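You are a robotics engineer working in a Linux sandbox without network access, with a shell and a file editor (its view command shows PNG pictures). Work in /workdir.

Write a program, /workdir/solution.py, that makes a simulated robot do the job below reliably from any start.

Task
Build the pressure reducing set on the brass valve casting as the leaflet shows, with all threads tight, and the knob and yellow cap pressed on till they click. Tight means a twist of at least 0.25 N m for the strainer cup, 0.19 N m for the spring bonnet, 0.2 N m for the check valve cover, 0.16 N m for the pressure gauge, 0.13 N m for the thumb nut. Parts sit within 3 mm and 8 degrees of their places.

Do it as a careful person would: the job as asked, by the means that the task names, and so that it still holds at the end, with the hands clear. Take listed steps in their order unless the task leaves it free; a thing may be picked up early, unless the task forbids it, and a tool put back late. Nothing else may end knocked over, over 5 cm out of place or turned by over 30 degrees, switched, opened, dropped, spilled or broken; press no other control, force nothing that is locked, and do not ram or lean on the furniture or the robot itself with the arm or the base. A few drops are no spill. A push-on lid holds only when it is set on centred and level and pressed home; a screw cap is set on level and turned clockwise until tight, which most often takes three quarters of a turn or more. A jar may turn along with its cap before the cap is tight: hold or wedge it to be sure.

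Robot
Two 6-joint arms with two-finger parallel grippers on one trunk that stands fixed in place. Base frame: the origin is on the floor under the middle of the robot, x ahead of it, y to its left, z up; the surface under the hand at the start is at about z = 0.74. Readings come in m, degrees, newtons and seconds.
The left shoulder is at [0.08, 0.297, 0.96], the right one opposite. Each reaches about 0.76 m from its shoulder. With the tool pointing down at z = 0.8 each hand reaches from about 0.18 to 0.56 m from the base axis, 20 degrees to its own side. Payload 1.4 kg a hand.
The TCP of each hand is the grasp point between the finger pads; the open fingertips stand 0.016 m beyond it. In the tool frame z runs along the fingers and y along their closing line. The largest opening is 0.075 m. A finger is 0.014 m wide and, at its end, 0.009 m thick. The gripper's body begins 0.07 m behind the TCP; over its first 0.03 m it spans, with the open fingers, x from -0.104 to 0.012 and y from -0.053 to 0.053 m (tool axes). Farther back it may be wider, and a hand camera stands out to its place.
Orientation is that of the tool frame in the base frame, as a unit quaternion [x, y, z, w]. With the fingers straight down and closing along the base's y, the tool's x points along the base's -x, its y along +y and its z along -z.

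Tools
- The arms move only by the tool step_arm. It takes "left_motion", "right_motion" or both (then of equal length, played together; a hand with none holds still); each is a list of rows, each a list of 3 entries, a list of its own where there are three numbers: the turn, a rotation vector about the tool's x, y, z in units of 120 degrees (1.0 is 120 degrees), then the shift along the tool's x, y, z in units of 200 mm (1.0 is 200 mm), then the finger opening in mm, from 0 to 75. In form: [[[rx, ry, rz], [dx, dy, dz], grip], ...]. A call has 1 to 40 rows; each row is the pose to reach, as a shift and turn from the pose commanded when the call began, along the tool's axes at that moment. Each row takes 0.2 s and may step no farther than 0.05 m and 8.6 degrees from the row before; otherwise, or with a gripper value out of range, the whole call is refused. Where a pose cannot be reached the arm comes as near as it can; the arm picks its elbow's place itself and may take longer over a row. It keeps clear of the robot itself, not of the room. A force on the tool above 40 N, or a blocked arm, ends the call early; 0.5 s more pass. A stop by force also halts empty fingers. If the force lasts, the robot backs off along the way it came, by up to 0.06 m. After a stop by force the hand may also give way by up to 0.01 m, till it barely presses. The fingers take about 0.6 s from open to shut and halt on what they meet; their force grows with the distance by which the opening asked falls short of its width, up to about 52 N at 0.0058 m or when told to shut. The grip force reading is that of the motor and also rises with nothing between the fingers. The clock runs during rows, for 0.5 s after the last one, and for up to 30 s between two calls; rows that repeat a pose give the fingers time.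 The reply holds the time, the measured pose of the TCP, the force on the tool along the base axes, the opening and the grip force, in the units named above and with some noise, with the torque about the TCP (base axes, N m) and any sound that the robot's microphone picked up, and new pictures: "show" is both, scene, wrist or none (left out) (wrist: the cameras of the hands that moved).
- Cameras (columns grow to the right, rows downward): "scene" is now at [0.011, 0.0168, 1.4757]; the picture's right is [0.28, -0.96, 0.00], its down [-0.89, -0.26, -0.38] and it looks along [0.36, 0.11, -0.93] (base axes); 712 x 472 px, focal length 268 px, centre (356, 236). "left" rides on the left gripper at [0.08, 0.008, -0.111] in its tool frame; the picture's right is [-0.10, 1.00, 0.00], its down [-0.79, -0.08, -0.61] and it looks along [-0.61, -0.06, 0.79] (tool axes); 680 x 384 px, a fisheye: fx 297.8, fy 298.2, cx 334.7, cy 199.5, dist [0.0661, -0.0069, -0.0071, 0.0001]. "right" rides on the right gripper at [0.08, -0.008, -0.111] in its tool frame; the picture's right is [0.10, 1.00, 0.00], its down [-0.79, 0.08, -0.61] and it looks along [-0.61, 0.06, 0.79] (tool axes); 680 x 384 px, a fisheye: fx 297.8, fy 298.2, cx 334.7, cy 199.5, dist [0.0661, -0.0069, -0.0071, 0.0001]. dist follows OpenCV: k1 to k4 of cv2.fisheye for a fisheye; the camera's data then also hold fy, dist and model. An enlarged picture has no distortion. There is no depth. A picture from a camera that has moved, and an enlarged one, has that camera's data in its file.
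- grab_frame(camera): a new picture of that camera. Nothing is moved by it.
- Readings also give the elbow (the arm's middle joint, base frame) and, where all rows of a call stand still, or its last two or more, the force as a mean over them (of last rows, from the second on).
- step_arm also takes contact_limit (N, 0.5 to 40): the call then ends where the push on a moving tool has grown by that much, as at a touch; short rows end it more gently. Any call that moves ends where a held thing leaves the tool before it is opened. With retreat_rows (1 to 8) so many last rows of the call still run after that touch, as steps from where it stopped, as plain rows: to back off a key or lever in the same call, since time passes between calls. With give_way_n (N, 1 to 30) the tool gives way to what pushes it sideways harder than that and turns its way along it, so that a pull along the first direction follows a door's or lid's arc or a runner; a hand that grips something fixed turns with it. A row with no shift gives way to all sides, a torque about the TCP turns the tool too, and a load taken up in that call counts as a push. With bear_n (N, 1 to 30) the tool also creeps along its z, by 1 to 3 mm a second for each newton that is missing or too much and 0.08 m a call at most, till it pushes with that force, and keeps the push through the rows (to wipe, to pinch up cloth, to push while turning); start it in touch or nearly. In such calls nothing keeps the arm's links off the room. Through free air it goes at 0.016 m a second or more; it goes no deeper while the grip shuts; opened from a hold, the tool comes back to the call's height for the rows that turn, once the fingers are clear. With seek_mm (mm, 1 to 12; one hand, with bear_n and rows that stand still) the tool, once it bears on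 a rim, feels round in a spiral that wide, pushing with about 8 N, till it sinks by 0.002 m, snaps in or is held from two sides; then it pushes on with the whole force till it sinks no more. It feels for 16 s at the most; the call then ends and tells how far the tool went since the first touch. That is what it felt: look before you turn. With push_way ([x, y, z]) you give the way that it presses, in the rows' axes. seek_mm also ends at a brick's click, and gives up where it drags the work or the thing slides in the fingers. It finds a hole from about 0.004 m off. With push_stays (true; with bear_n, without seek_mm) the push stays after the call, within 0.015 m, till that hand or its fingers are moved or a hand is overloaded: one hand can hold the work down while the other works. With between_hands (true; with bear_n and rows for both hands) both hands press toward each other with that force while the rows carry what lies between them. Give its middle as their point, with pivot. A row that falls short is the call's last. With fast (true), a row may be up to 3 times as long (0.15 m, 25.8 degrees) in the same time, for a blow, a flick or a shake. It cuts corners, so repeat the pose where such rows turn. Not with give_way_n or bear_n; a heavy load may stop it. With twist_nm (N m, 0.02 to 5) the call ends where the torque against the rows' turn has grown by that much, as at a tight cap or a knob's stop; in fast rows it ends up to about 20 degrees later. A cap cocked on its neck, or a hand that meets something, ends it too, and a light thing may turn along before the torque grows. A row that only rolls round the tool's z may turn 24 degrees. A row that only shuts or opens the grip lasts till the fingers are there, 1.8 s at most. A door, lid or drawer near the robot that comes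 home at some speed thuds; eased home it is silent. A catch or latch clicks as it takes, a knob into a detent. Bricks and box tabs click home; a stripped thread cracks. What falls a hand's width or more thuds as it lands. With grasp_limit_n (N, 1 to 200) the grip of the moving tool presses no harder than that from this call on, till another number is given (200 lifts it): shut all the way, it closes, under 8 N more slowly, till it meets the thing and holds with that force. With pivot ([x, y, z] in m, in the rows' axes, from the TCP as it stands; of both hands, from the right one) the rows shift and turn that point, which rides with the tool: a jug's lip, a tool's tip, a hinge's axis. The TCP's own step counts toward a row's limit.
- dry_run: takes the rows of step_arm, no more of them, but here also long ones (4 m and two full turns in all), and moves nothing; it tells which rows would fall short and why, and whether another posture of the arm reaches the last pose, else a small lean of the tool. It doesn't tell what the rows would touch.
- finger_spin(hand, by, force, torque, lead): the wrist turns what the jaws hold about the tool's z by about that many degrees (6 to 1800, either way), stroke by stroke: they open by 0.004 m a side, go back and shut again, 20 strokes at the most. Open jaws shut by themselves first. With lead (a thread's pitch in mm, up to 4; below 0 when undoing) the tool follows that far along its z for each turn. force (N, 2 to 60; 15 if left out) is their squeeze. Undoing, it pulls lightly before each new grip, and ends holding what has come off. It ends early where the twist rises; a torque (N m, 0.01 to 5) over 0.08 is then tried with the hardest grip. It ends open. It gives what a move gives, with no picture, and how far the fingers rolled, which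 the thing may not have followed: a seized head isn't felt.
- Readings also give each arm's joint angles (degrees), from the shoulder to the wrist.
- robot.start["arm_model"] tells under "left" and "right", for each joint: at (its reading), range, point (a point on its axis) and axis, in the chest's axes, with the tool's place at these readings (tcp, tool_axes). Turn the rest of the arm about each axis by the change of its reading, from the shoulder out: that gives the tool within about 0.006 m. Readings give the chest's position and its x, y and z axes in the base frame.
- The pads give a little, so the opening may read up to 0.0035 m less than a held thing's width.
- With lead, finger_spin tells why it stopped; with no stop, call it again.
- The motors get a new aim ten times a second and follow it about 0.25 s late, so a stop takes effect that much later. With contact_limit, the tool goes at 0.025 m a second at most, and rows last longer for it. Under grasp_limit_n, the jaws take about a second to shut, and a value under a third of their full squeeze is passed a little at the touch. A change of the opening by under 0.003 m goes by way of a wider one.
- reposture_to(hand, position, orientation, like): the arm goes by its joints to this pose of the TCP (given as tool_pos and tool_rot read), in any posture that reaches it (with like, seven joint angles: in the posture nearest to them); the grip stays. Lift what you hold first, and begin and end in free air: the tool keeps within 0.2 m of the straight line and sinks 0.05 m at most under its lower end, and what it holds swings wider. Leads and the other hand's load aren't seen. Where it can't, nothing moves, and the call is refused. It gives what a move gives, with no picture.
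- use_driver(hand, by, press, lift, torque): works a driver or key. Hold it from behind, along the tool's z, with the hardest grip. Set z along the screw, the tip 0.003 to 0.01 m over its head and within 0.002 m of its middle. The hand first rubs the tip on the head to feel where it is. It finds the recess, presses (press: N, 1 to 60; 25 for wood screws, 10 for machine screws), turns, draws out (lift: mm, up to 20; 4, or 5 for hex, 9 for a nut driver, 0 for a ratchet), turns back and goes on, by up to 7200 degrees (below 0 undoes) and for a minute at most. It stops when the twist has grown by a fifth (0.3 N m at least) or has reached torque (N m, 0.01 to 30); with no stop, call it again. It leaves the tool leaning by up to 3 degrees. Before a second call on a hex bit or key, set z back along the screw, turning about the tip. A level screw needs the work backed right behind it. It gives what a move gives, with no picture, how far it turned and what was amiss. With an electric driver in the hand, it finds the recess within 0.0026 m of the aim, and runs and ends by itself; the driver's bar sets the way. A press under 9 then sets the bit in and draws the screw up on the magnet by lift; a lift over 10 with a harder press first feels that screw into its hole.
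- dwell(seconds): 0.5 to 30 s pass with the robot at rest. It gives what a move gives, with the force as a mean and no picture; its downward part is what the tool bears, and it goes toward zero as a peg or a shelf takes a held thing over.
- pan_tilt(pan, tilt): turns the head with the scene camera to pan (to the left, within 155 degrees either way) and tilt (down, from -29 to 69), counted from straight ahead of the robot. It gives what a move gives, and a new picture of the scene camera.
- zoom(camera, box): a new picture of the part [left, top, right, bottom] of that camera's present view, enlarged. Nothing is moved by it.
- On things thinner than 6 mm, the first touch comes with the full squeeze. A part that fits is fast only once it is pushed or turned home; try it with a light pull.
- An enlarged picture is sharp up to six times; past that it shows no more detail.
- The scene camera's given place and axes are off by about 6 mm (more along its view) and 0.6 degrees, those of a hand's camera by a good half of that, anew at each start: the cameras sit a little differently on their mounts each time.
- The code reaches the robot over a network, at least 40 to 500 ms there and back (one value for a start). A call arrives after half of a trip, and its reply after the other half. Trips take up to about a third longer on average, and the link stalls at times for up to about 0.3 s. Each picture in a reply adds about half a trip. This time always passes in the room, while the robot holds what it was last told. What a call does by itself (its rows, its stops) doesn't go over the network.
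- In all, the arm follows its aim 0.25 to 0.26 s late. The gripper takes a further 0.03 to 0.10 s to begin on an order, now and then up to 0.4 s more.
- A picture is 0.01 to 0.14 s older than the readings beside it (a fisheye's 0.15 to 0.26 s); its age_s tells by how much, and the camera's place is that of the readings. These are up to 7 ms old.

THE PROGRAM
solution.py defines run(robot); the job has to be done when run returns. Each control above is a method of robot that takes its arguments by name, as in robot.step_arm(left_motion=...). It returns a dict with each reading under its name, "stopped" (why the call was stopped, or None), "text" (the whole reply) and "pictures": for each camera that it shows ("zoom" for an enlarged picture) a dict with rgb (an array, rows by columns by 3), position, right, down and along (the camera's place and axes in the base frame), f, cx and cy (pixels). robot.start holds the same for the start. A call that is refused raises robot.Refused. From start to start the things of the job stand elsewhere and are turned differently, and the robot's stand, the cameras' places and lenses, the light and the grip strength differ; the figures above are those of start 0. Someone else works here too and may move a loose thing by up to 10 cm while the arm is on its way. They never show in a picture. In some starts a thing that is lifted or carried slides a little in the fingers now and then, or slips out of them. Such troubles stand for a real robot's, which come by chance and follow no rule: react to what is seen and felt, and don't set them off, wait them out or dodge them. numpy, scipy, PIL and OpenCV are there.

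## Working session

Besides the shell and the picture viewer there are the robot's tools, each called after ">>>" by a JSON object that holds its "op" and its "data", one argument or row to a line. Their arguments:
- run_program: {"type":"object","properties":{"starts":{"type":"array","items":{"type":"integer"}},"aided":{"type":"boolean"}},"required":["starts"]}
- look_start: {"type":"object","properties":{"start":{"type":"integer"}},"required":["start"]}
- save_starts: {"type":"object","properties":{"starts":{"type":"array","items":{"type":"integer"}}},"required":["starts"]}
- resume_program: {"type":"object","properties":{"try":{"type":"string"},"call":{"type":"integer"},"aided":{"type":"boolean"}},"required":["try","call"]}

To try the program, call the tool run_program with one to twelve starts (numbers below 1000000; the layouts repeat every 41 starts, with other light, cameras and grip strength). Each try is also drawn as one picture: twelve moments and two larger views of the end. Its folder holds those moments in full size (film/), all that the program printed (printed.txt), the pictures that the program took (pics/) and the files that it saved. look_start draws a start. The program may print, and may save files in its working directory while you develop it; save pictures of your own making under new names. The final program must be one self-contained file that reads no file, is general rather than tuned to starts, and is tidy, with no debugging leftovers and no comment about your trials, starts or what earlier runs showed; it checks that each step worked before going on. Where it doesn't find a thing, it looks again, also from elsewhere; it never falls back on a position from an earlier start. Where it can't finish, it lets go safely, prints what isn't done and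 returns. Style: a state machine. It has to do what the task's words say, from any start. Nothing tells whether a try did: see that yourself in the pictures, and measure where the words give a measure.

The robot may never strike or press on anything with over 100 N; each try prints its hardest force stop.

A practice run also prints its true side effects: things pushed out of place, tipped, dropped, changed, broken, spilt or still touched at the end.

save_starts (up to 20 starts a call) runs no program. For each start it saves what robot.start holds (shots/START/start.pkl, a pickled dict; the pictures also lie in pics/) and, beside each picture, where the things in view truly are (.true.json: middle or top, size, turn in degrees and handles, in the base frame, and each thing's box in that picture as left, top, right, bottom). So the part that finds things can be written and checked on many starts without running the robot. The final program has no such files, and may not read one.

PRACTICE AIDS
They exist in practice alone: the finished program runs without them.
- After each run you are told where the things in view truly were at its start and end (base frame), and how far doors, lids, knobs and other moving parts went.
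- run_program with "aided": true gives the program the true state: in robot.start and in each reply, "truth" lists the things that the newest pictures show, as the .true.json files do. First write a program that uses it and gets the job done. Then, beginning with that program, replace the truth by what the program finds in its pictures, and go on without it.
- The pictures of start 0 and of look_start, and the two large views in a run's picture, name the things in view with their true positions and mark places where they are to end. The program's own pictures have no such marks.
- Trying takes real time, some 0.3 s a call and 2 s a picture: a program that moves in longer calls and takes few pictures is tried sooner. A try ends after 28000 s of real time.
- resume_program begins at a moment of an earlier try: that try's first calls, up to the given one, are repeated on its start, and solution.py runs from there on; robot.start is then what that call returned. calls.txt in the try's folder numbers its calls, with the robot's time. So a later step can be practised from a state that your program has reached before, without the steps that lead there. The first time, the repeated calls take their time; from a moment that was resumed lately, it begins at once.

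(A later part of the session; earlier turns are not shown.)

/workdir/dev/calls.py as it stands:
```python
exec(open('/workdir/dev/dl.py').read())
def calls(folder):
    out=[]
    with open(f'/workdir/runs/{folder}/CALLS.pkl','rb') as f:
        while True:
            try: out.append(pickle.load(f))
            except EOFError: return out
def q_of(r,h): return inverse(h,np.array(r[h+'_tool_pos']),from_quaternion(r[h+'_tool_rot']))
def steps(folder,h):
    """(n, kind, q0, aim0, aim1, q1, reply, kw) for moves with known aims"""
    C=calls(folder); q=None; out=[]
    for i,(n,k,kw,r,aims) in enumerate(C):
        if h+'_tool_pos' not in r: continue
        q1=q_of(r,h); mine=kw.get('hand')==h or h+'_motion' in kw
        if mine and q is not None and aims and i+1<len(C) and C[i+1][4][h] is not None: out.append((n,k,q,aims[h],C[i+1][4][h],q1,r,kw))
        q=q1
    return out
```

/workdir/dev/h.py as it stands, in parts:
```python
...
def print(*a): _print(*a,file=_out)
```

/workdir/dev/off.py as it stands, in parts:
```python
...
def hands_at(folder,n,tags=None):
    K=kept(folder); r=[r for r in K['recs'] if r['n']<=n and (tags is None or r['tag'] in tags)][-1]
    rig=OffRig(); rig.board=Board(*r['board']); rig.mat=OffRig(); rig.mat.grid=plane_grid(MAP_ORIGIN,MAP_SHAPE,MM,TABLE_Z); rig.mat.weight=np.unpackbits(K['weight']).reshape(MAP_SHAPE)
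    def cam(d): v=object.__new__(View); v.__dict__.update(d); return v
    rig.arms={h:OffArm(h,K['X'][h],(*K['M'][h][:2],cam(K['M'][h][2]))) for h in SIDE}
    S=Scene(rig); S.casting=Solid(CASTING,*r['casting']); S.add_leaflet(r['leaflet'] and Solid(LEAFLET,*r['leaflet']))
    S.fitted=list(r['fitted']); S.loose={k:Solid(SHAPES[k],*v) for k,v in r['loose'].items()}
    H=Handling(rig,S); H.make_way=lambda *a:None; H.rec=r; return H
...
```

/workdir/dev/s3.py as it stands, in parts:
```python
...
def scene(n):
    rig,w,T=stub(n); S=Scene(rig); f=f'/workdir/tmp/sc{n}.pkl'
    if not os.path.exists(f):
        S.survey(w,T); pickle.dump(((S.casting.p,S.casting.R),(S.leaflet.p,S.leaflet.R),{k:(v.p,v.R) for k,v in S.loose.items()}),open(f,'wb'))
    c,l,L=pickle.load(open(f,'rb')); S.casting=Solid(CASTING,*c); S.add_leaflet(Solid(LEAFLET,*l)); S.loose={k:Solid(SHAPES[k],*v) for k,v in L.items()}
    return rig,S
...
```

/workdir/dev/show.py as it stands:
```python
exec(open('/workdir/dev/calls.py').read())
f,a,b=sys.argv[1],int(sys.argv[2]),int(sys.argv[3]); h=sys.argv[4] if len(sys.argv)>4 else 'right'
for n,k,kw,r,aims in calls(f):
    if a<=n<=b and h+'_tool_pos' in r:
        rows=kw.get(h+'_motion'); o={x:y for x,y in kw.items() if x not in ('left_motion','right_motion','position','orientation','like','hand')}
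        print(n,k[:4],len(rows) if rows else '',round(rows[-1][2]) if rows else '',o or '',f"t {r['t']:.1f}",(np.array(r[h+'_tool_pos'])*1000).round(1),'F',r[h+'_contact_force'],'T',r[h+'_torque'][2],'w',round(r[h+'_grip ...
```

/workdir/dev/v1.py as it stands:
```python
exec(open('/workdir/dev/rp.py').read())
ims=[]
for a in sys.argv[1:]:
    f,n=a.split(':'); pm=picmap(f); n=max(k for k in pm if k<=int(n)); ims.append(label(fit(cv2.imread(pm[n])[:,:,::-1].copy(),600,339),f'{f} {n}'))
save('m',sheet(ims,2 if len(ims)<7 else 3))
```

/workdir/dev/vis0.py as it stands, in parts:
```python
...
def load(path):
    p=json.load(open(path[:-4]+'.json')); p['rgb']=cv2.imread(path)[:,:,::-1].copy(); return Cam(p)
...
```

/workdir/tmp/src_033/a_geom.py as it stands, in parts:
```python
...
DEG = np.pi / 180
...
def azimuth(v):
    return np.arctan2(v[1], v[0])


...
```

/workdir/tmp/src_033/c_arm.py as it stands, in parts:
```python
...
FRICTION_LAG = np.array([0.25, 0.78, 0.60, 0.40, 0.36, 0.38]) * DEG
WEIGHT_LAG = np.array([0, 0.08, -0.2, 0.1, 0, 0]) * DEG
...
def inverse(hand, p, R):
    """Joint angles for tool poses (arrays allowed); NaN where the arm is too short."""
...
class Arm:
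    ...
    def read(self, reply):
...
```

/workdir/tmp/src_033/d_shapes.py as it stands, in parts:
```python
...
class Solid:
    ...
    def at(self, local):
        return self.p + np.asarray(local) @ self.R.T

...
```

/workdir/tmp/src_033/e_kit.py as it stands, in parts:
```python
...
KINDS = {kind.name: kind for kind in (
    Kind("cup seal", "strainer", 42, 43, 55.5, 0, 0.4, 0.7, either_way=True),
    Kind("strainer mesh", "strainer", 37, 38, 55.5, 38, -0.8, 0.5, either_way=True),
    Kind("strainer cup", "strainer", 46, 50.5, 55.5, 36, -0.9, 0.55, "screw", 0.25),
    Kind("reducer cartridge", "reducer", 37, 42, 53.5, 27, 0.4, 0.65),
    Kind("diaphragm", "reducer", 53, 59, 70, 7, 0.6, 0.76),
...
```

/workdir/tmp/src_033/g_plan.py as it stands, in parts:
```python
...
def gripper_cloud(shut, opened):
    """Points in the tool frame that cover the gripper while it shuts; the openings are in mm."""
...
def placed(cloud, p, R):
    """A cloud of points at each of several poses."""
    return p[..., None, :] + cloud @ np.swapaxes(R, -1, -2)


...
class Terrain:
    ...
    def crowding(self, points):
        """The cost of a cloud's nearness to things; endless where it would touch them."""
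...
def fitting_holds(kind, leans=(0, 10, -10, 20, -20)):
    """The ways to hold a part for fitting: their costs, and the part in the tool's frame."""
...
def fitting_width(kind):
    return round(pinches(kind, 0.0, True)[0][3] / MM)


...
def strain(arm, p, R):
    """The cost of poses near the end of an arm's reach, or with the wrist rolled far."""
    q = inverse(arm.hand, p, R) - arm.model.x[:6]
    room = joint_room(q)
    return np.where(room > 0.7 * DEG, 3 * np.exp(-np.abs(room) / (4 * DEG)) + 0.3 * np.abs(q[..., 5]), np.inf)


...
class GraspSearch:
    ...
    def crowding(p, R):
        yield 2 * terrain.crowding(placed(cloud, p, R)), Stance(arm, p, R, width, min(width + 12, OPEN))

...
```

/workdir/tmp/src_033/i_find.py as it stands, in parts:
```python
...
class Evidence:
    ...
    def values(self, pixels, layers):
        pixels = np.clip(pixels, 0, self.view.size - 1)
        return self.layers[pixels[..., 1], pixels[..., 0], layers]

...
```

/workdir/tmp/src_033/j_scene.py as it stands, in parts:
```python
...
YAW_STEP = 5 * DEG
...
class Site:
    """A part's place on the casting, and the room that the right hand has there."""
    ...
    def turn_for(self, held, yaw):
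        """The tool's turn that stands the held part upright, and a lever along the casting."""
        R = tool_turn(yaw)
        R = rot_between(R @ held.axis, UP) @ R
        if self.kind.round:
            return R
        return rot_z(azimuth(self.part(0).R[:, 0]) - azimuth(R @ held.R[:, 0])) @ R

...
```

```bash
cd /workdir && python3 dev/show.py 033_start58 512 524 | cut -c1-150; python3 dev/show.py 033_start58 549 559 left | cut -c1-150;  python3 dev/show.py 033_start61 625 634 left | cut -c1-150; python3 dev/show.py 033_start49 776 786 left | cut -c1-150; python3 dev/show.py 033_start46 695 704 left | cut -c1-150
```

```text
513 dwel   {'seconds': 0.5} t 711.6 [507.5  16.  818.2] F [1.3, 0.6, 2.4] T -0.05 w 39.8 0.0 roll -117.4  
515 repo    t 713.6 [508.2  16.9 802.8] F [-6.9, -5.5, -0.1] T -0.02 w 39.8 0.1 roll -117.4  
516 step 2 40  t 714.9 [507.7  17.  782. ] F [4.6, 3.0, 0.8] T 0.02 w 39.8 0.0 roll -117.3  
517 repo    t 715.8 [507.4  16.  777.4] F [7.3, 5.8, -0.8] T -0.03 w 39.8 0.0 roll -117.4  
518 repo    t 716.8 [508.5  17.3 781.1] F [-0.8, 0.1, -1.1] T -0.01 w 39.8 0.0 roll -117.3  
519 repo    t 717.7 [507.6  17.4 782.6] F [-8.6, -6.7, -1.3] T 0.01 w 39.8 0.1 roll -117.3  
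520 repo    t 718.7 [511.1  18.2 789.9] F [1.4, 1.8, 1.2] T -0.06 w 39.8 0.2 roll -117.4  
521 repo    t 719.8 [508.1  15.7 775.9] F [-4.9, -3.9, 1.9] T -0.03 w 39.8 0.1 roll -117.3  
522 repo    t 720.7 [506.2  14.3 771.8] F [5.8, 3.9, -0.2] T -0.05 w 39.8 0.0 roll -117.3  
523 repo    t 721.7 [510.9  18.4 783. ] F [-6.0, -4.6, 1.1] T 0.02 w 39.8 0.2 roll -117.3  
524 repo    t 722.6 [507.8  16.6 772.7] F [3.2, 2.5, 0.5] T -0.04 w 39.8 0.1 roll -117.3  
550 repo    t 757.8 [505.9  21.9 800. ] F [6.4, -3.8, -0.7] T 0.03 w 41.6 0.1 roll -101.1  
551 step 3 42  t 759.1 [507.8  24.6 775. ] F [0.1, -0.5, 1.7] T 0.01 w 41.6 0.0 roll -101.1  
552 repo    t 760.0 [506.5  25.7 768.8] F [-5.0, 1.9, 1.3] T 0.0 w 41.6 0.1 roll -101.1  
553 repo    t 761.0 [509.5  24.4 768.9] F [4.6, -3.6, -0.1] T -0.05 w 41.6 0.1 roll -100.9  
554 repo    t 762.0 [504.1  27.9 763.2] F [7.7, -5.4, -1.4] T 0.03 w 41.6 0.1 roll -100.8  
555 repo    t 762.9 [510.3  22.4 777.8] F [2.3, -1.1, -1.9] T 0.02 w 41.6 0.0 roll -100.8  
556 repo    t 763.9 [507.1  23.6 766.8] F [3.4, -3.3, -0.1] T 0.0 w 41.6 0.1 roll -100.9  
557 repo    t 764.8 [505.1  24.2 765.9] F [3.6, -1.8, -0.7] T -0.04 w 41.6 0.1 roll -100.8  
558 repo    t 765.8 [509.9  20.1 776.3] F [-5.6, 4.5, 0.3] T 0.06 w 41.6 0.0 roll -100.9  
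559 repo    t 766.7 [502.9  24.5 762.1] F [-5.0, 3.9, 0.1] T 0.01 w 41.6 0.0 roll -101.0  
626 repo    t 853.3 [236.8 378.2 781.6] F [-0.1, -1.4, 1.5] T -0.06 w 27.7 0.0 roll 30.5  
627 repo    t 854.3 [236.6 378.2 772. ] F [-0.4, 0.0, 2.0] T 0.04 w 27.7 0.0 roll 30.2  
628 repo    t 855.3 [238.1 378.3 771.7] F [0.5, -1.4, -0.7] T 0.06 w 27.7 0.0 roll 29.5  
629 repo    t 856.2 [237.4 378.3 771.6] F [1.3, -0.6, -2.2] T -0.03 w 27.7 0.1 roll 29.7  
630 repo    t 857.2 [242.3 381.  774.5] F [-0.3, -1.5, -1.1] T -0.02 w 27.7 0.0 roll 29.9  
631 repo    t 858.1 [240.9 380.3 772. ] F [0.8, -0.2, 2.1] T -0.03 w 27.7 0.0 roll 30.2  
632 repo    t 859.1 [237.  378.  769.5] F [-1.2, 0.4, 1.9] T -0.03 w 27.7 0.1 roll 30.3  
633 repo    t 860.0 [237.5 377.8 769.4] F [-3.0, -0.3, 0.1] T 0.02 w 27.7 0.1 roll 30.1  
634 repo    t 861.0 [244.6 381.4 771.4] F [-1.8, 0.0, -0.4] T 0.03 w 27.7 0.0 roll 30.0  
777 repo    t 1199.7 [344.2 -77.7 800.2] F [5.6, -4.4, 0.1] T -0.01 w 49.7 0.0 roll -112.1  
778 step 3 50  t 1201.2 [342.8 -78.3 773.2] F [0.7, 0.4, 2.0] T 0.02 w 49.7 0.1 roll -112.2  
779 repo    t 1202.2 [342.8 -78.1 767.9] F [-6.1, 4.8, 0.6] T 0.01 w 49.7 0.0 roll -112.2  
780 repo    t 1203.3 [345.3 -80.6 769.7] F [0.0, 0.1, 0.1] T -0.01 w 49.7 0.0 roll -112.2  
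781 repo    t 1204.4 [343.2 -76.8 767.4] F [4.1, -3.4, -1.3] T -0.03 w 49.7 0.1 roll -112.5  
782 repo    t 1205.5 [343.8 -77.  768.9] F [2.9, -3.4, -1.3] T -0.01 w 49.7 0.0 roll -112.5  
783 repo    t 1206.7 [344.4 -77.8 770.1] F [-2.5, 1.9, -1.0] T -0.03 w 49.7 0.0 roll -112.2  
784 repo    t 1207.8 [345.6 -78.1 770.1] F [1.7, -1.5, 0.0] T -0.05 w 49.7 0.0 roll -112.2  
785 repo    t 1208.9 [343.7 -76.7 764.3] F [6.6, -5.5, -1.3] T -0.01 w 49.7 0.1 roll -112.2  
786 repo    t 1210.0 [346.5 -80.4 773.6] F [-3.0, 2.3, 0.5] T -0.03 w 49.7 0.0 roll -112.2  
696 repo    t 846.5 [644.9 329.7 783.4] F [4.2, 0.6, 0.4] T -0.04 w 40.8 0.1 roll -3.6  
697 repo    t 847.3 [643.6 331.  775.5] F [-9.5, -0.8, 1.8] T 0.0 w 40.8 0.0 roll -3.3  
698 repo    t 848.1 [647.2 332.3 776.1] F [-1.5, -0.9, 1.6] T 0.02 w 40.8 0.0 roll -3.4  
699 repo    t 848.9 [647.5 333.1 775.8] F [-2.7, -0.5, 1.0] T 0.04 w 40.8 0.1 roll -3.4  
700 repo    t 849.8 [647.  334.3 775.9] F [0.2, -2.0, 0.2] T 0.03 w 40.8 0.0 roll -3.5  
701 repo    t 850.6 [646.1 334.3 773.9] F [2.1, 0.0, 0.7] T 0.05 w 40.8 0.1 roll -3.7  
702 repo    t 851.4 [644.2 333.4 771.6] F [4.2, -0.1, 1.5] T 0.02 w 40.8 0.0 roll -3.7  
703 repo    t 852.3 [648.  332.1 775.3] F [-10.7, -0.8, 1.1] T -0.04 w 40.8 0.0 roll -3.7  
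704 repo    t 853.1 [643.5 330.4 768.7] F [9.8, 0.7, -0.3] T 0.0 w 40.8 0.0 roll -3.5  
```

```bash
cd /workdir && rm -f tmp/m.png && python3 dev/v1.py 033_start58:514 033_start58:549 033_start58:584 033_start61:625 033_start49:776 033_start46:695
```

```text
(no output)
```

View /workdir/tmp/m.png

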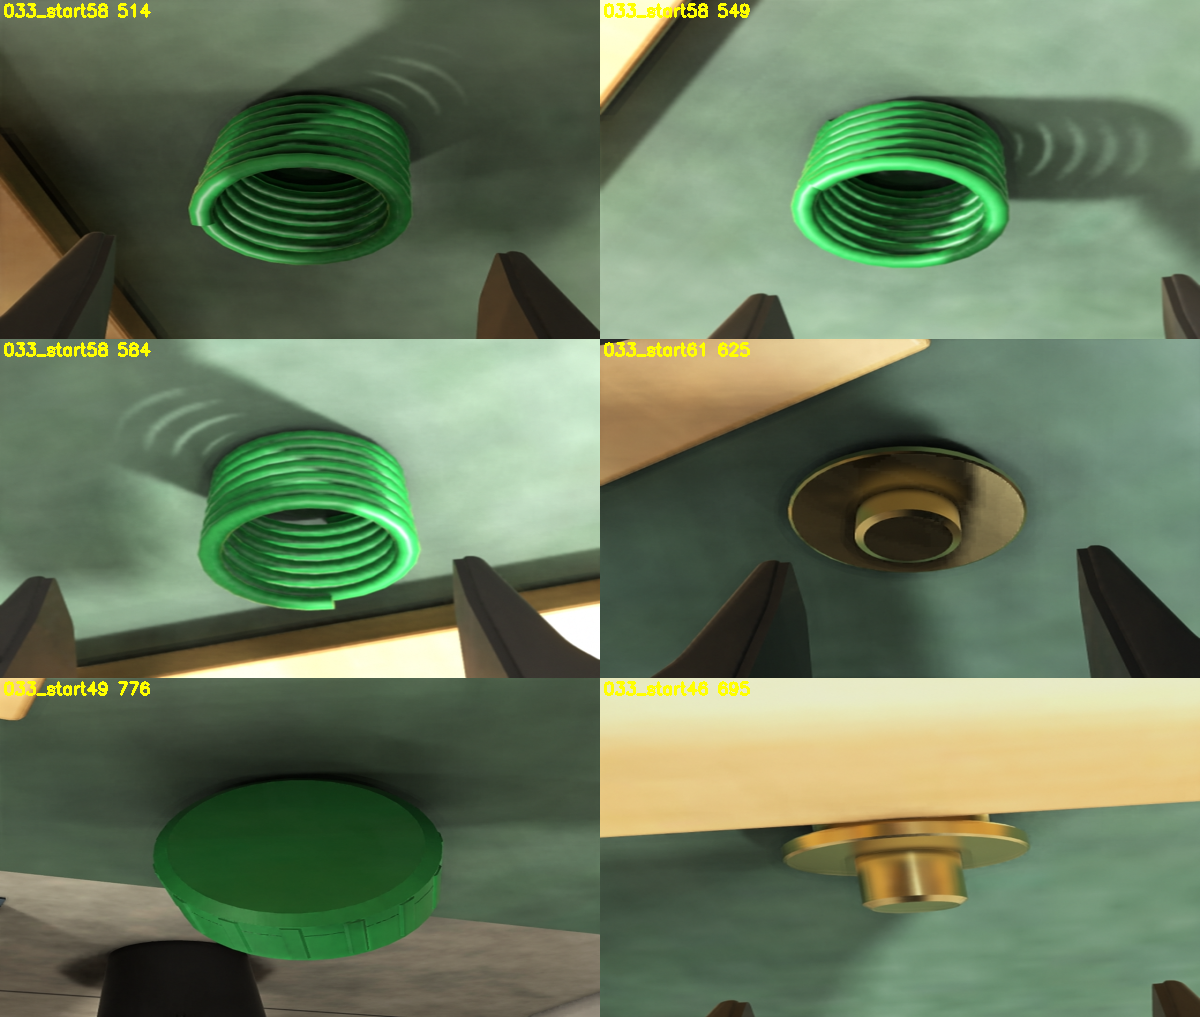

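```bash
cd /workdir && cat > tmp/a10.py <<'E'
exec(open('/workdir/dev/calls.py').read())
D={}
for f in sorted(glob.glob('runs/03[23]_start*')):
    f=os.path.basename(f); line=f[-8:]
    for h in ('left','right'):
        S=[(n,q0,a0,a1,q1,r) for n,k,q0,a0,a1,q1,r,kw in steps(f,h) if k=='reposture_to' and a1 is not None and np.abs(a1-q0).max()>1e-4]
        D[f,h]=[(n,q0,a0,a1,q1,r[h+'_contact_force'],r[h+'_grip_width']) for n,q0,a0,a1,q1,r in S]
        out=[]
        for j in range(4):
            v=[np.sign(q1[j]-q0[j])*(a1[j]-q1[j]-WEIGHT_LAG[j]) for n,q0,a0,a1,q1,r in S if abs(q1[j]-q0[j])>0.3*DEG]
            out.append(f'{np.median(v)/DEG:.2f}±{1.48*np.median(np.abs(v-np.median(v)))/DEG:.2f}')
        line+=f' | {h[0]} {len(S)} '+' '.join(out)
    print(line)
pickle.dump(D,open('tmp/fr.pkl','wb')); print(FRICTION_LAG/DEG)
E
python3 tmp/a10.py
```

```text
_start30 | l 0 nan±nan nan±nan nan±nan nan±nan | r 1 nan±nan nan±nan nan±nan nan±nan
_start31 | l 64 0.25±0.11 0.53±0.13 0.55±0.23 0.38±0.22 | r 306 0.25±0.15 0.62±0.24 0.49±0.28 0.39±0.30
_start32 | l 72 0.26±0.10 0.64±0.24 0.43±0.30 0.26±0.31 | r 327 0.23±0.11 0.59±0.28 0.47±0.34 0.36±0.32
_start33 | l 48 0.27±0.09 0.49±0.20 0.48±0.35 0.43±0.33 | r 358 0.22±0.14 0.55±0.30 0.48±0.19 0.42±0.26
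_start34 | l 55 0.25±0.09 0.75±0.27 0.38±0.54 0.19±0.44 | r 345 0.22±0.06 0.68±0.27 0.49±0.34 0.36±0.31
_start35 | l 57 0.29±0.03 0.67±0.25 0.31±0.38 0.22±0.37 | r 477 0.25±0.14 0.61±0.29 0.43±0.26 0.39±0.26
_start36 | l 82 0.27±0.14 0.53±0.18 0.38±0.24 0.41±0.19 | r 285 0.30±0.11 0.62±0.25 0.48±0.27 0.38±0.29
_start37 | l 45 0.28±0.04 0.54±0.15 0.44±0.38 0.42±0.26 | r 301 0.24±0.08 0.59±0.26 0.50±0.23 0.34±0.24
_start38 | l 49 0.31±0.01 0.66±0.12 0.44±0.26 0.23±0.30 | r 298 0.26±0.07 0.69±0.24 0.54±0.33 0.39±0.30
_start39 | l 43 0.27±0.22 0.45±0.44 0.37±0.61 0.35±0.36 | r 341 0.28±0.09 0.75±0.29 0.36±0.42 0.37±0.35
_start40 | l 31 0.28±0.12 0.56±0.20 0.45±0.40 0.45±0.18 | r 292 0.25±0.13 0.55±0.24 0.48±0.21 0.31±0.21
_start70 | l 77 0.32±0.03 0.72±0.18 0.37±0.29 0.23±0.31 | r 362 0.17±0.08 0.60±0.27 0.50±0.24 0.37±0.24
_start41 | l 65 0.22±0.09 0.53±0.20 0.50±0.28 0.36±0.30 | r 310 0.26±0.05 0.61±0.20 0.45±0.23 0.32±0.24
_start43 | l 31 0.31±0.06 0.59±0.23 0.55±0.25 0.35±0.22 | r 276 0.24±0.12 0.55±0.20 0.52±0.22 0.40±0.23
_start44 | l 66 0.19±0.10 0.56±0.15 0.49±0.17 0.35±0.16 | r 253 0.25±0.05 0.55±0.23 0.49±0.27 0.33±0.27
_start45 | l 73 0.18±0.02 0.68±0.24 0.42±0.25 0.13±0.27 | r 374 0.22±0.09 0.60±0.21 0.48±0.26 0.38±0.27
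_start46 | l 82 0.23±0.02 0.69±0.18 0.33±0.34 0.28±0.39 | r 328 0.22±0.10 0.57±0.22 0.50±0.27 0.41±0.29
_start47 | l 80 0.11±0.14 0.50±0.17 0.53±0.29 0.34±0.30 | r 279 0.25±0.03 0.61±0.23 0.51±0.30 0.29±0.30
_start48 | l 45 0.27±0.01 0.58±0.24 0.45±0.28 0.36±0.25 | r 317 0.24±0.06 0.64±0.29 0.44±0.36 0.29±0.32
_start49 | l 58 0.19±0.03 0.72±0.25 0.28±0.53 0.20±0.32 | r 272 0.28±0.10 0.59±0.25 0.49±0.23 0.26±0.28
_start52 | l 55 0.27±0.18 0.49±0.10 0.49±0.26 0.40±0.23 | r 273 0.22±0.11 0.50±0.21 0.48±0.24 0.37±0.30
_start58 | l 97 0.26±0.10 0.64±0.23 0.35±0.39 0.30±0.36 | r 287 0.28±0.05 0.57±0.26 0.50±0.23 0.37±0.30
_start61 | l 80 0.21±0.04 0.51±0.14 0.41±0.21 0.39±0.32 | r 309 0.23±0.10 0.60±0.23 0.42±0.21 0.30±0.27
_start71 | l 85 0.23±0.07 0.59±0.19 0.34±0.28 0.32±0.34 | r 297 0.20±0.12 0.66±0.24 0.47±0.30 0.39±0.30
[0.25 0.78 0.6  0.4  0.36 0.38]
numpy/_core/fromnumeric.py:3860: RuntimeWarning: Mean of empty slice.
  return _methods._mean(a, axis=axis, dtype=dtype,
numpy/_core/_methods.py:144: RuntimeWarning: invalid value encountered in scalar divide
  ret = ret.dtype.type(ret / rcount)
```

```bash
cd /workdir && cat > tmp/a11.py <<'E'
exec(open('/workdir/dev/calls.py').read())
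D=pickle.load(open('tmp/fr.pkl','rb'))
for f,h,a,b in (('033_start58','right',515,524),('033_start58','left',550,559),('033_start61','left',626,634),('033_start49','left',779,786)):
    print(f,h); base=None
    for n,q0,a0,a1,q1,F,w in D[f,h]:
        if a<=n<=b:
            base=q1 if base is None else base
            print(n,'aim',((a1-base)/DEG)[1:4],'q',((q1-base)/DEG)[1:4],'lag',((a1-q1)/DEG)[1:4],'dq',((q1-q0)/DEG)[1:4],(q1/DEG).round(0) if n==b else '')
E
python3 tmp/a11.py
```

```text
033_start58 right
515 aim [ 1.68 -2.74  1.71] q [0. 0. 0.] lag [ 1.68 -2.74  1.71] dq [  8.53 -13.77   8.47] 
517 aim [ 0.37  3.29 -4.  ] q [ 1.32  3.04 -3.73] lag [-0.95  0.25 -0.27] dq [-0.27  1.55 -1.22] 
518 aim [-0.04  2.87 -3.87] q [ 0.75  3.41 -4.09] lag [-0.79 -0.54  0.22] dq [-0.57  0.36 -0.36] 
519 aim [ 0.68  1.49 -2.8 ] q [ 0.69  3.18 -3.64] lag [-0.01 -1.69  0.83] dq [-0.07 -0.23  0.45] 
520 aim [ 1.89  0.75 -2.25] q [ 0.77  1.43 -2.69] lag [ 1.12 -0.69  0.44] dq [ 0.09 -1.75  0.94] 
521 aim [ 1.96  3.66 -4.37] q [ 1.46  3.14 -4.02] lag [ 0.5   0.52 -0.35] dq [ 0.69  1.71 -1.33] 
522 aim [ 0.93  3.75 -4.49] q [ 1.49  3.99 -4.41] lag [-0.55 -0.24 -0.08] dq [ 0.03  0.85 -0.38] 
523 aim [ 3.15 -0.73 -1.88] q [ 1.62  1.29 -3.14] lag [ 1.54 -2.02  1.27] dq [ 0.13 -2.7   1.26] 
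524 aim [ 2.5   2.31 -3.34] q [ 2.53  1.7  -3.41] lag [-0.03  0.61  0.07] dq [ 0.91  0.41 -0.26] [  38.   75.   31.   74.    3. -117.]
033_start58 left
550 aim [ 0.13  0.98 -0.62] q [0. 0. 0.] lag [ 0.13  0.98 -0.62] dq [ 1.06  2.86 -2.57] 
552 aim [ 2.41  4.24 -6.14] q [ 1.52  4.26 -5.77] lag [ 0.89 -0.02 -0.37] dq [ 0.52  0.39 -0.49] 
553 aim [ 2.24  3.77 -6.2 ] q [ 1.99  3.39 -5.88] lag [ 0.24  0.38 -0.31] dq [ 0.47 -0.87 -0.11] 
554 aim [ 0.69  4.76 -6.23] q [ 1.75  5.09 -6.25] lag [-1.05 -0.32  0.02] dq [-0.25  1.7  -0.37] 
555 aim [ 0.78  1.95 -4.46] q [ 1.38  2.53 -4.8 ] lag [-0.6  -0.58  0.34] dq [-0.37 -2.55  1.45] 
556 aim [ 1.6   4.54 -6.41] q [ 1.68  4.44 -6.53] lag [-0.08  0.1   0.12] dq [ 0.3   1.9  -1.73] 
557 aim [ 1.55  4.05 -5.99] q [ 1.66  4.66 -6.32] lag [-0.11 -0.61  0.33] dq [-0.02  0.22  0.21] 
558 aim [ 2.13  2.62 -5.2 ] q [ 1.47  2.7  -5.25] lag [ 0.66 -0.08  0.05] dq [-0.19 -1.96  1.07] 
559 aim [ 1.61  5.24 -6.81] q [ 1.62  5.57 -6.93] lag [-0.01 -0.33  0.13] dq [ 0.15  2.87 -1.68] [-36.  66.  52.  60.  -3. 101.]
033_start61 left
626 aim [ 0.45  0.52 -0.8 ] q [0. 0. 0.] lag [ 0.45  0.52 -0.8 ] dq [ 3.17  0.86 -4.14] 
627 aim [ 2.54  1.17 -3.63] q [ 2.02  0.74 -2.88] lag [ 0.53  0.43 -0.75] dq [ 2.02  0.74 -2.88] 
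628 aim [ 1.81  1.19 -3.89] q [ 1.98  0.85 -3.43] lag [-0.17  0.34 -0.46] dq [-0.04  0.11 -0.55] 
629 aim [ 1.34  0.55 -3.29] q [ 1.98  0.91 -3.38] lag [-0.64 -0.36  0.09] dq [0.   0.06 0.05] 
630 aim [ 1.04 -0.31 -2.57] q [ 1.57  0.19 -3.03] lag [-0.52 -0.49  0.47] dq [-0.42 -0.73  0.35] 
631 aim [ 2.54  1.01 -3.94] q [ 1.94  0.61 -3.7 ] lag [ 0.6   0.4  -0.24] dq [ 0.37  0.43 -0.67] 
632 aim [ 2.93  1.31 -4.31] q [ 2.44  1.03 -3.82] lag [ 0.49  0.28 -0.48] dq [ 0.51  0.42 -0.12] 
633 aim [ 2.75  0.47 -4.33] q [ 2.53  0.94 -3.82] lag [ 0.22 -0.47 -0.51] dq [ 0.09 -0.09  0.  ] 
634 aim [ 2.57 -0.32 -3.98] q [ 2.63 -0.19 -3.72] lag [-0.06 -0.14 -0.27] dq [ 0.1  -1.13  0.11] [ 28.  15. 142.  22.   2. -30.]
033_start49 left
779 aim [ 0.77 -0.48  0.02] q [0. 0. 0.] lag [ 0.77 -0.48  0.02] dq [ 0.85 -0.4  -0.16] 
780 aim [ 0.24 -0.53  0.06] q [ 0.12 -0.74 -0.05] lag [0.13 0.21 0.11] dq [ 0.12 -0.74 -0.05] 
781 aim [-1.16  1.19 -0.41] q [-0.02  0.27 -0.04] lag [-1.14  0.91 -0.37] dq [-0.14  1.01  0.01] 
782 aim [-1.46  0.58  0.09] q [-0.22  0.28 -0.03] lag [-1.24  0.3   0.11] dq [-0.2   0.01  0.01] 
783 aim [-1.03  0.16 -0.32] q [-0.2  -0.06  0.11] lag [-0.83  0.22 -0.43] dq [ 0.03 -0.34  0.14] 
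784 aim [-0.69  0.31 -0.67] q [-0.06 -0.38  0.15] lag [-0.63  0.69 -0.81] dq [ 0.14 -0.32  0.03] 
785 aim [-0.7   0.93 -1.07] q [-0.04  1.   -1.07] lag [-0.66 -0.07  0.  ] dq [ 0.01  1.39 -1.22] 
786 aim [-0.39 -0.83  0.19] q [-0.39 -0.68  0.13] lag [-0.01 -0.15  0.06] dq [-0.34 -1.68  1.2 ] [-43.  68.  50.  76. -43. 112.]
```

```bash
cd /workdir && cat > tmp/a12.py <<'E'
exec(open('/workdir/dev/calls.py').read())
D=pickle.load(open('tmp/fr.pkl','rb'))
A=[(q0,a0,a1,q1) for v in D.values() for n,q0,a0,a1,q1,F,w in v if a0 is not None]
q0,a0,a1,q1=(np.array(x) for x in zip(*A)); print(len(q0))
for j in (1,2,3):
  for lo,hi in ((0,75),(75,105),(105,180)):
    m=(q1[:,2]/DEG>=lo)&(q1[:,2]/DEG<hi); line=f'j{j} elbow {lo}-{hi}:'
    for s in (-1,1):
      line+=f'\n    dir {s:+d}'
      for a,b in ((0.15,0.4),(0.4,.8),(.8,1.3),(1.3,2),(2,3.5),(3.5,20)):
        d=(q1-q0)[:,j]/DEG*s; k=m&(d>=a)&(d<b); v=(a1-q1)[k,j]/DEG*s
        line+=f'  {np.median(v):5.2f}±{np.std(v):.2f}({k.sum():3d})' if k.sum()>4 else '       -        '
    print(line)
E
python3 tmp/a12.py
```

```text
8684
j1 elbow 0-75:
    dir -1   0.60±0.57(296)   0.89±0.51( 96)   0.93±0.74( 18)       -               -               -        
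    dir +1   0.57±0.56(342)   0.72±0.28(228)   0.73±0.25(146)   0.70±0.24( 98)   0.75±0.39( 44)   0.90±0.34( 18)
j1 elbow 75-105:
    dir -1   0.85±0.43(293)   0.78±0.13(112)   0.89±0.23(  8)       -               -               -        
    dir +1   0.59±0.33(340)   0.63±0.20(240)   0.67±0.18(174)   0.69±0.17(139)   0.67±0.15( 73)   0.71±0.05(  7)
j1 elbow 105-180:
    dir -1   0.68±0.26(240)   0.72±0.20(120)   0.75±0.17( 34)   0.64±0.07(  7)       -               -        
    dir +1   0.52±0.22(298)   0.52±0.16(290)   0.50±0.15(161)   0.57±0.14( 79)   0.61±0.13(116)   0.59±0.13( 20)
j2 elbow 0-75:
    dir -1   0.17±0.59(205)   0.42±0.54(159)   0.35±0.34(120)   0.43±0.45( 76)   0.44±0.65( 42)   0.96±1.08( 22)
    dir +1   0.32±0.44(306)   0.38±0.38(382)   0.26±0.37(285)   0.20±0.43(171)   0.33±0.59(123)   0.61±0.52( 57)
j2 elbow 75-105:
    dir -1   0.33±0.41(227)   0.54±0.25(190)   0.52±0.23(116)   0.51±0.25( 42)   0.83±0.21(  8)   0.78±0.13(  5)
    dir +1   0.38±0.30(551)   0.35±0.23(583)   0.25±0.22(263)   0.28±0.23( 94)   0.40±0.24( 62)   0.64±0.29( 10)
j2 elbow 105-180:
    dir -1   0.41±0.34(180)   0.47±0.21(148)   0.56±0.21( 83)   0.56±0.20( 16)       -               -        
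    dir +1   0.36±0.23(504)   0.32±0.18(515)   0.23±0.18(153)   0.38±0.18( 74)   0.39±0.15( 17)       -        
j3 elbow 0-75:
    dir -1   0.35±0.34(355)   0.31±0.30(480)   0.18±0.30(330)   0.27±0.39(160)   0.33±0.37(209)   0.54±0.44( 63)
    dir +1  -0.04±0.37(172)   0.11±0.33(122)   0.09±0.35( 93)   0.22±0.37( 70)   0.21±0.55( 27)   0.52±0.46( 13)
j3 elbow 75-105:
    dir -1   0.34±0.31(543)   0.32±0.29(752)   0.16±0.24(379)   0.28±0.24(155)   0.33±0.24(201)   0.33±0.24( 21)
    dir +1   0.08±0.36(221)   0.19±0.26(129)   0.36±0.22( 60)   0.26±0.18(108)   0.13±0.22( 15)       -        
j3 elbow 105-180:
    dir -1   0.30±0.34(452)   0.34±0.32(631)   0.24±0.19(369)   0.31±0.22(101)   0.42±0.22(115)   0.42±0.21( 74)
    dir +1   0.18±0.33(174)   0.18±0.27( 85)   0.38±0.26( 35)   0.35±0.16( 75)   0.20±0.15( 37)       -        
```

```bash
cd /workdir && cat > tmp/a13.py <<'E'
exec(open('/workdir/dev/off.py').read())
for f,n,name in (('033_start52',1160,'test point cap'),('033_start52',1195,'test point cap'),('033_start58',1447,'stop lever'),('033_start58',1495,'stop lever')):
    H=hands_at(f,n); k=KINDS[name]; S=Site(H.scene,k); print(f,n,'port',S.at(0)*1000,azimuth(H.scene.casting.R[:,0])/DEG)
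    for c,hold in fitting_holds(k):
        w=fitting_width(k); yaws=np.arange(-np.pi,np.pi,YAW_STEP) if k.round else np.zeros(1)
        R=np.array([S.turn_for(hold,y) for y in yaws]); p=S.at(k.seat if k.fix else k.start)-R@hold.p
        st=strain(S.arm,p,R); cr=np.array([S.around.crowding(placed(gripper_cloud(w,w+8),a,b)) for a,b in zip(p,R)])
        if k.round: print([(round(y/DEG),round(s,1),c_) for y,s,c_ in zip(yaws,st.tolist(),cr.tolist()) if np.isfinite(c_)])
        else: print(round(c,1),st,cr,(inverse('right',p,R)/DEG).round(),end=' | ')
    print()
for f,a,b in (('033_start52',1158,1162),('033_start58',1445,1449)):
    for n,k,kw,r,aims in calls(f):
        if a<=n<=b and k=='dry_run': print(f,n,r['text'][:400])
E
python3 tmp/a13.py; grep -n "dry" runs/033_start52/calls.txt | sed -n 1,200p | awk -F'[ :]+' '$1>1100 && $1<1300' | cut -c1-200 | head
```

```text
033_start52 1160 port [ 318.88 -380.81  740.03] -97.56222051043008
[(-130, 0.7, 6.0), (-125, 0.6, 2.5), (-120, 0.5, 2.5), (-115, 0.5, 2.5), (-110, 0.4, 2.5), (-105, 0.4, 0.6), (-100, 0.4, 0.6), (-95, 0.4, 0.6), (-90, 0.3, 0.6), (-85, 0.3, 0.6), (-80, 0.3, 2.5), (-75, 0.3, 2.5), (-70, 0.3, 2.5)]

033_start52 1195 port [ 318.14 -380.63  740.  ] -97.60261922331678
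[(-130, 0.7, 6.0), (-125, 0.6, 2.5), (-120, 0.5, 2.5), (-115, 0.5, 2.5), (-110, 0.4, 0.6), (-105, 0.4, 0.6), (-100, 0.4, 0.6), (-95, 0.4, 0.6), (-90, 0.3, 0.6), (-85, 0.3, 0.6), (-80, 0.3, 2.5), (-75, 0.3, 2.5), (-70, 0.3, 2.5)]

033_start58 1447 port [ 354.51 -254.2   740.18] 98.2745488821994
0.0 [0.41] [2.5] [[ -5.  20. 123.  37.   0.  77.]] | 3.3 [0.38] [2.5] [[-11.  24. 120.  39.   9.  71.]] | 3.3 [0.44] [2.5] [[  1.  18. 124.  36. -10.  82.]] | 6.7 [0.35] [inf] [[-15.  29. 117.  43.  18.  65.]] | 6.7 [0.47] [inf] [[  7.  18. 125.  37. -20.  89.]] | 3.0 [0.45] [inf] [[ 12.  19. 125.  36.   0. -87.]] | 6.3 [0.42] [inf] [[ 17.  21. 124.  36. -10. -81.]] | 6.3 [0.48] [2.5] [[  5.  18. 124.  38.  10. -93.]] | 9.7 [0.39] [inf] [[ 23.  25. 123.  37. -19. -75.]] | 9.7 [0.54] [2.5] [[  -1.   19.  123.   41.   20. -100.]] | 
033_start58 1495 port [ 354.66 -255.03  740.  ] 98.07855539155753
0.0 [0.41] [2.5] [[ -5.  20. 123.  37.   0.  77.]] | 3.3 [0.38] [2.5] [[-11.  24. 120.  39.   9.  71.]] | 3.3 [0.44] [2.5] [[  1.  18. 124.  36. -10.  82.]] | 6.7 [0.35] [inf] [[-15.  29. 117.  42.  18.  65.]] | 6.7 [0.47] [inf] [[  7.  18. 125.  37. -20.  89.]] | 3.0 [0.45] [inf] [[ 11.  19. 125.  36.   0. -87.]] | 6.3 [0.42] [inf] [[ 17.  21. 124.  36. -10. -81.]] | 6.3 [0.48] [2.5] [[  5.  18. 124.  38.  10. -93.]] | 9.7 [0.39] [inf] [[ 22.  25. 123.  37. -19. -75.]] | 9.7 [0.54] [2.5] [[  -1.   19.  123.   41.   20. -100.]] | 
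033_start52 1160 right hand would fall short: row 6, 7, 8, 9, 10, 11, 12 (row 6: joint 6 at its end (1 is at the shoulder); short by 0.035 m and 172.0 degrees; another posture of the arm reaches the last pose)
033_start58 1447 right hand would fall short: row 5, 6 (row 5: joint 6 at its end (1 is at the shoulder); short by 0.02 m and 175.0 degrees; another posture of the arm reaches the last pose)
1146:1146 1431.0 s dry_run
1160:1160 1446.3 s dry_run
1201:1201 1492.6 s dry_run
1271:1271 1574.1 s dry_run
```

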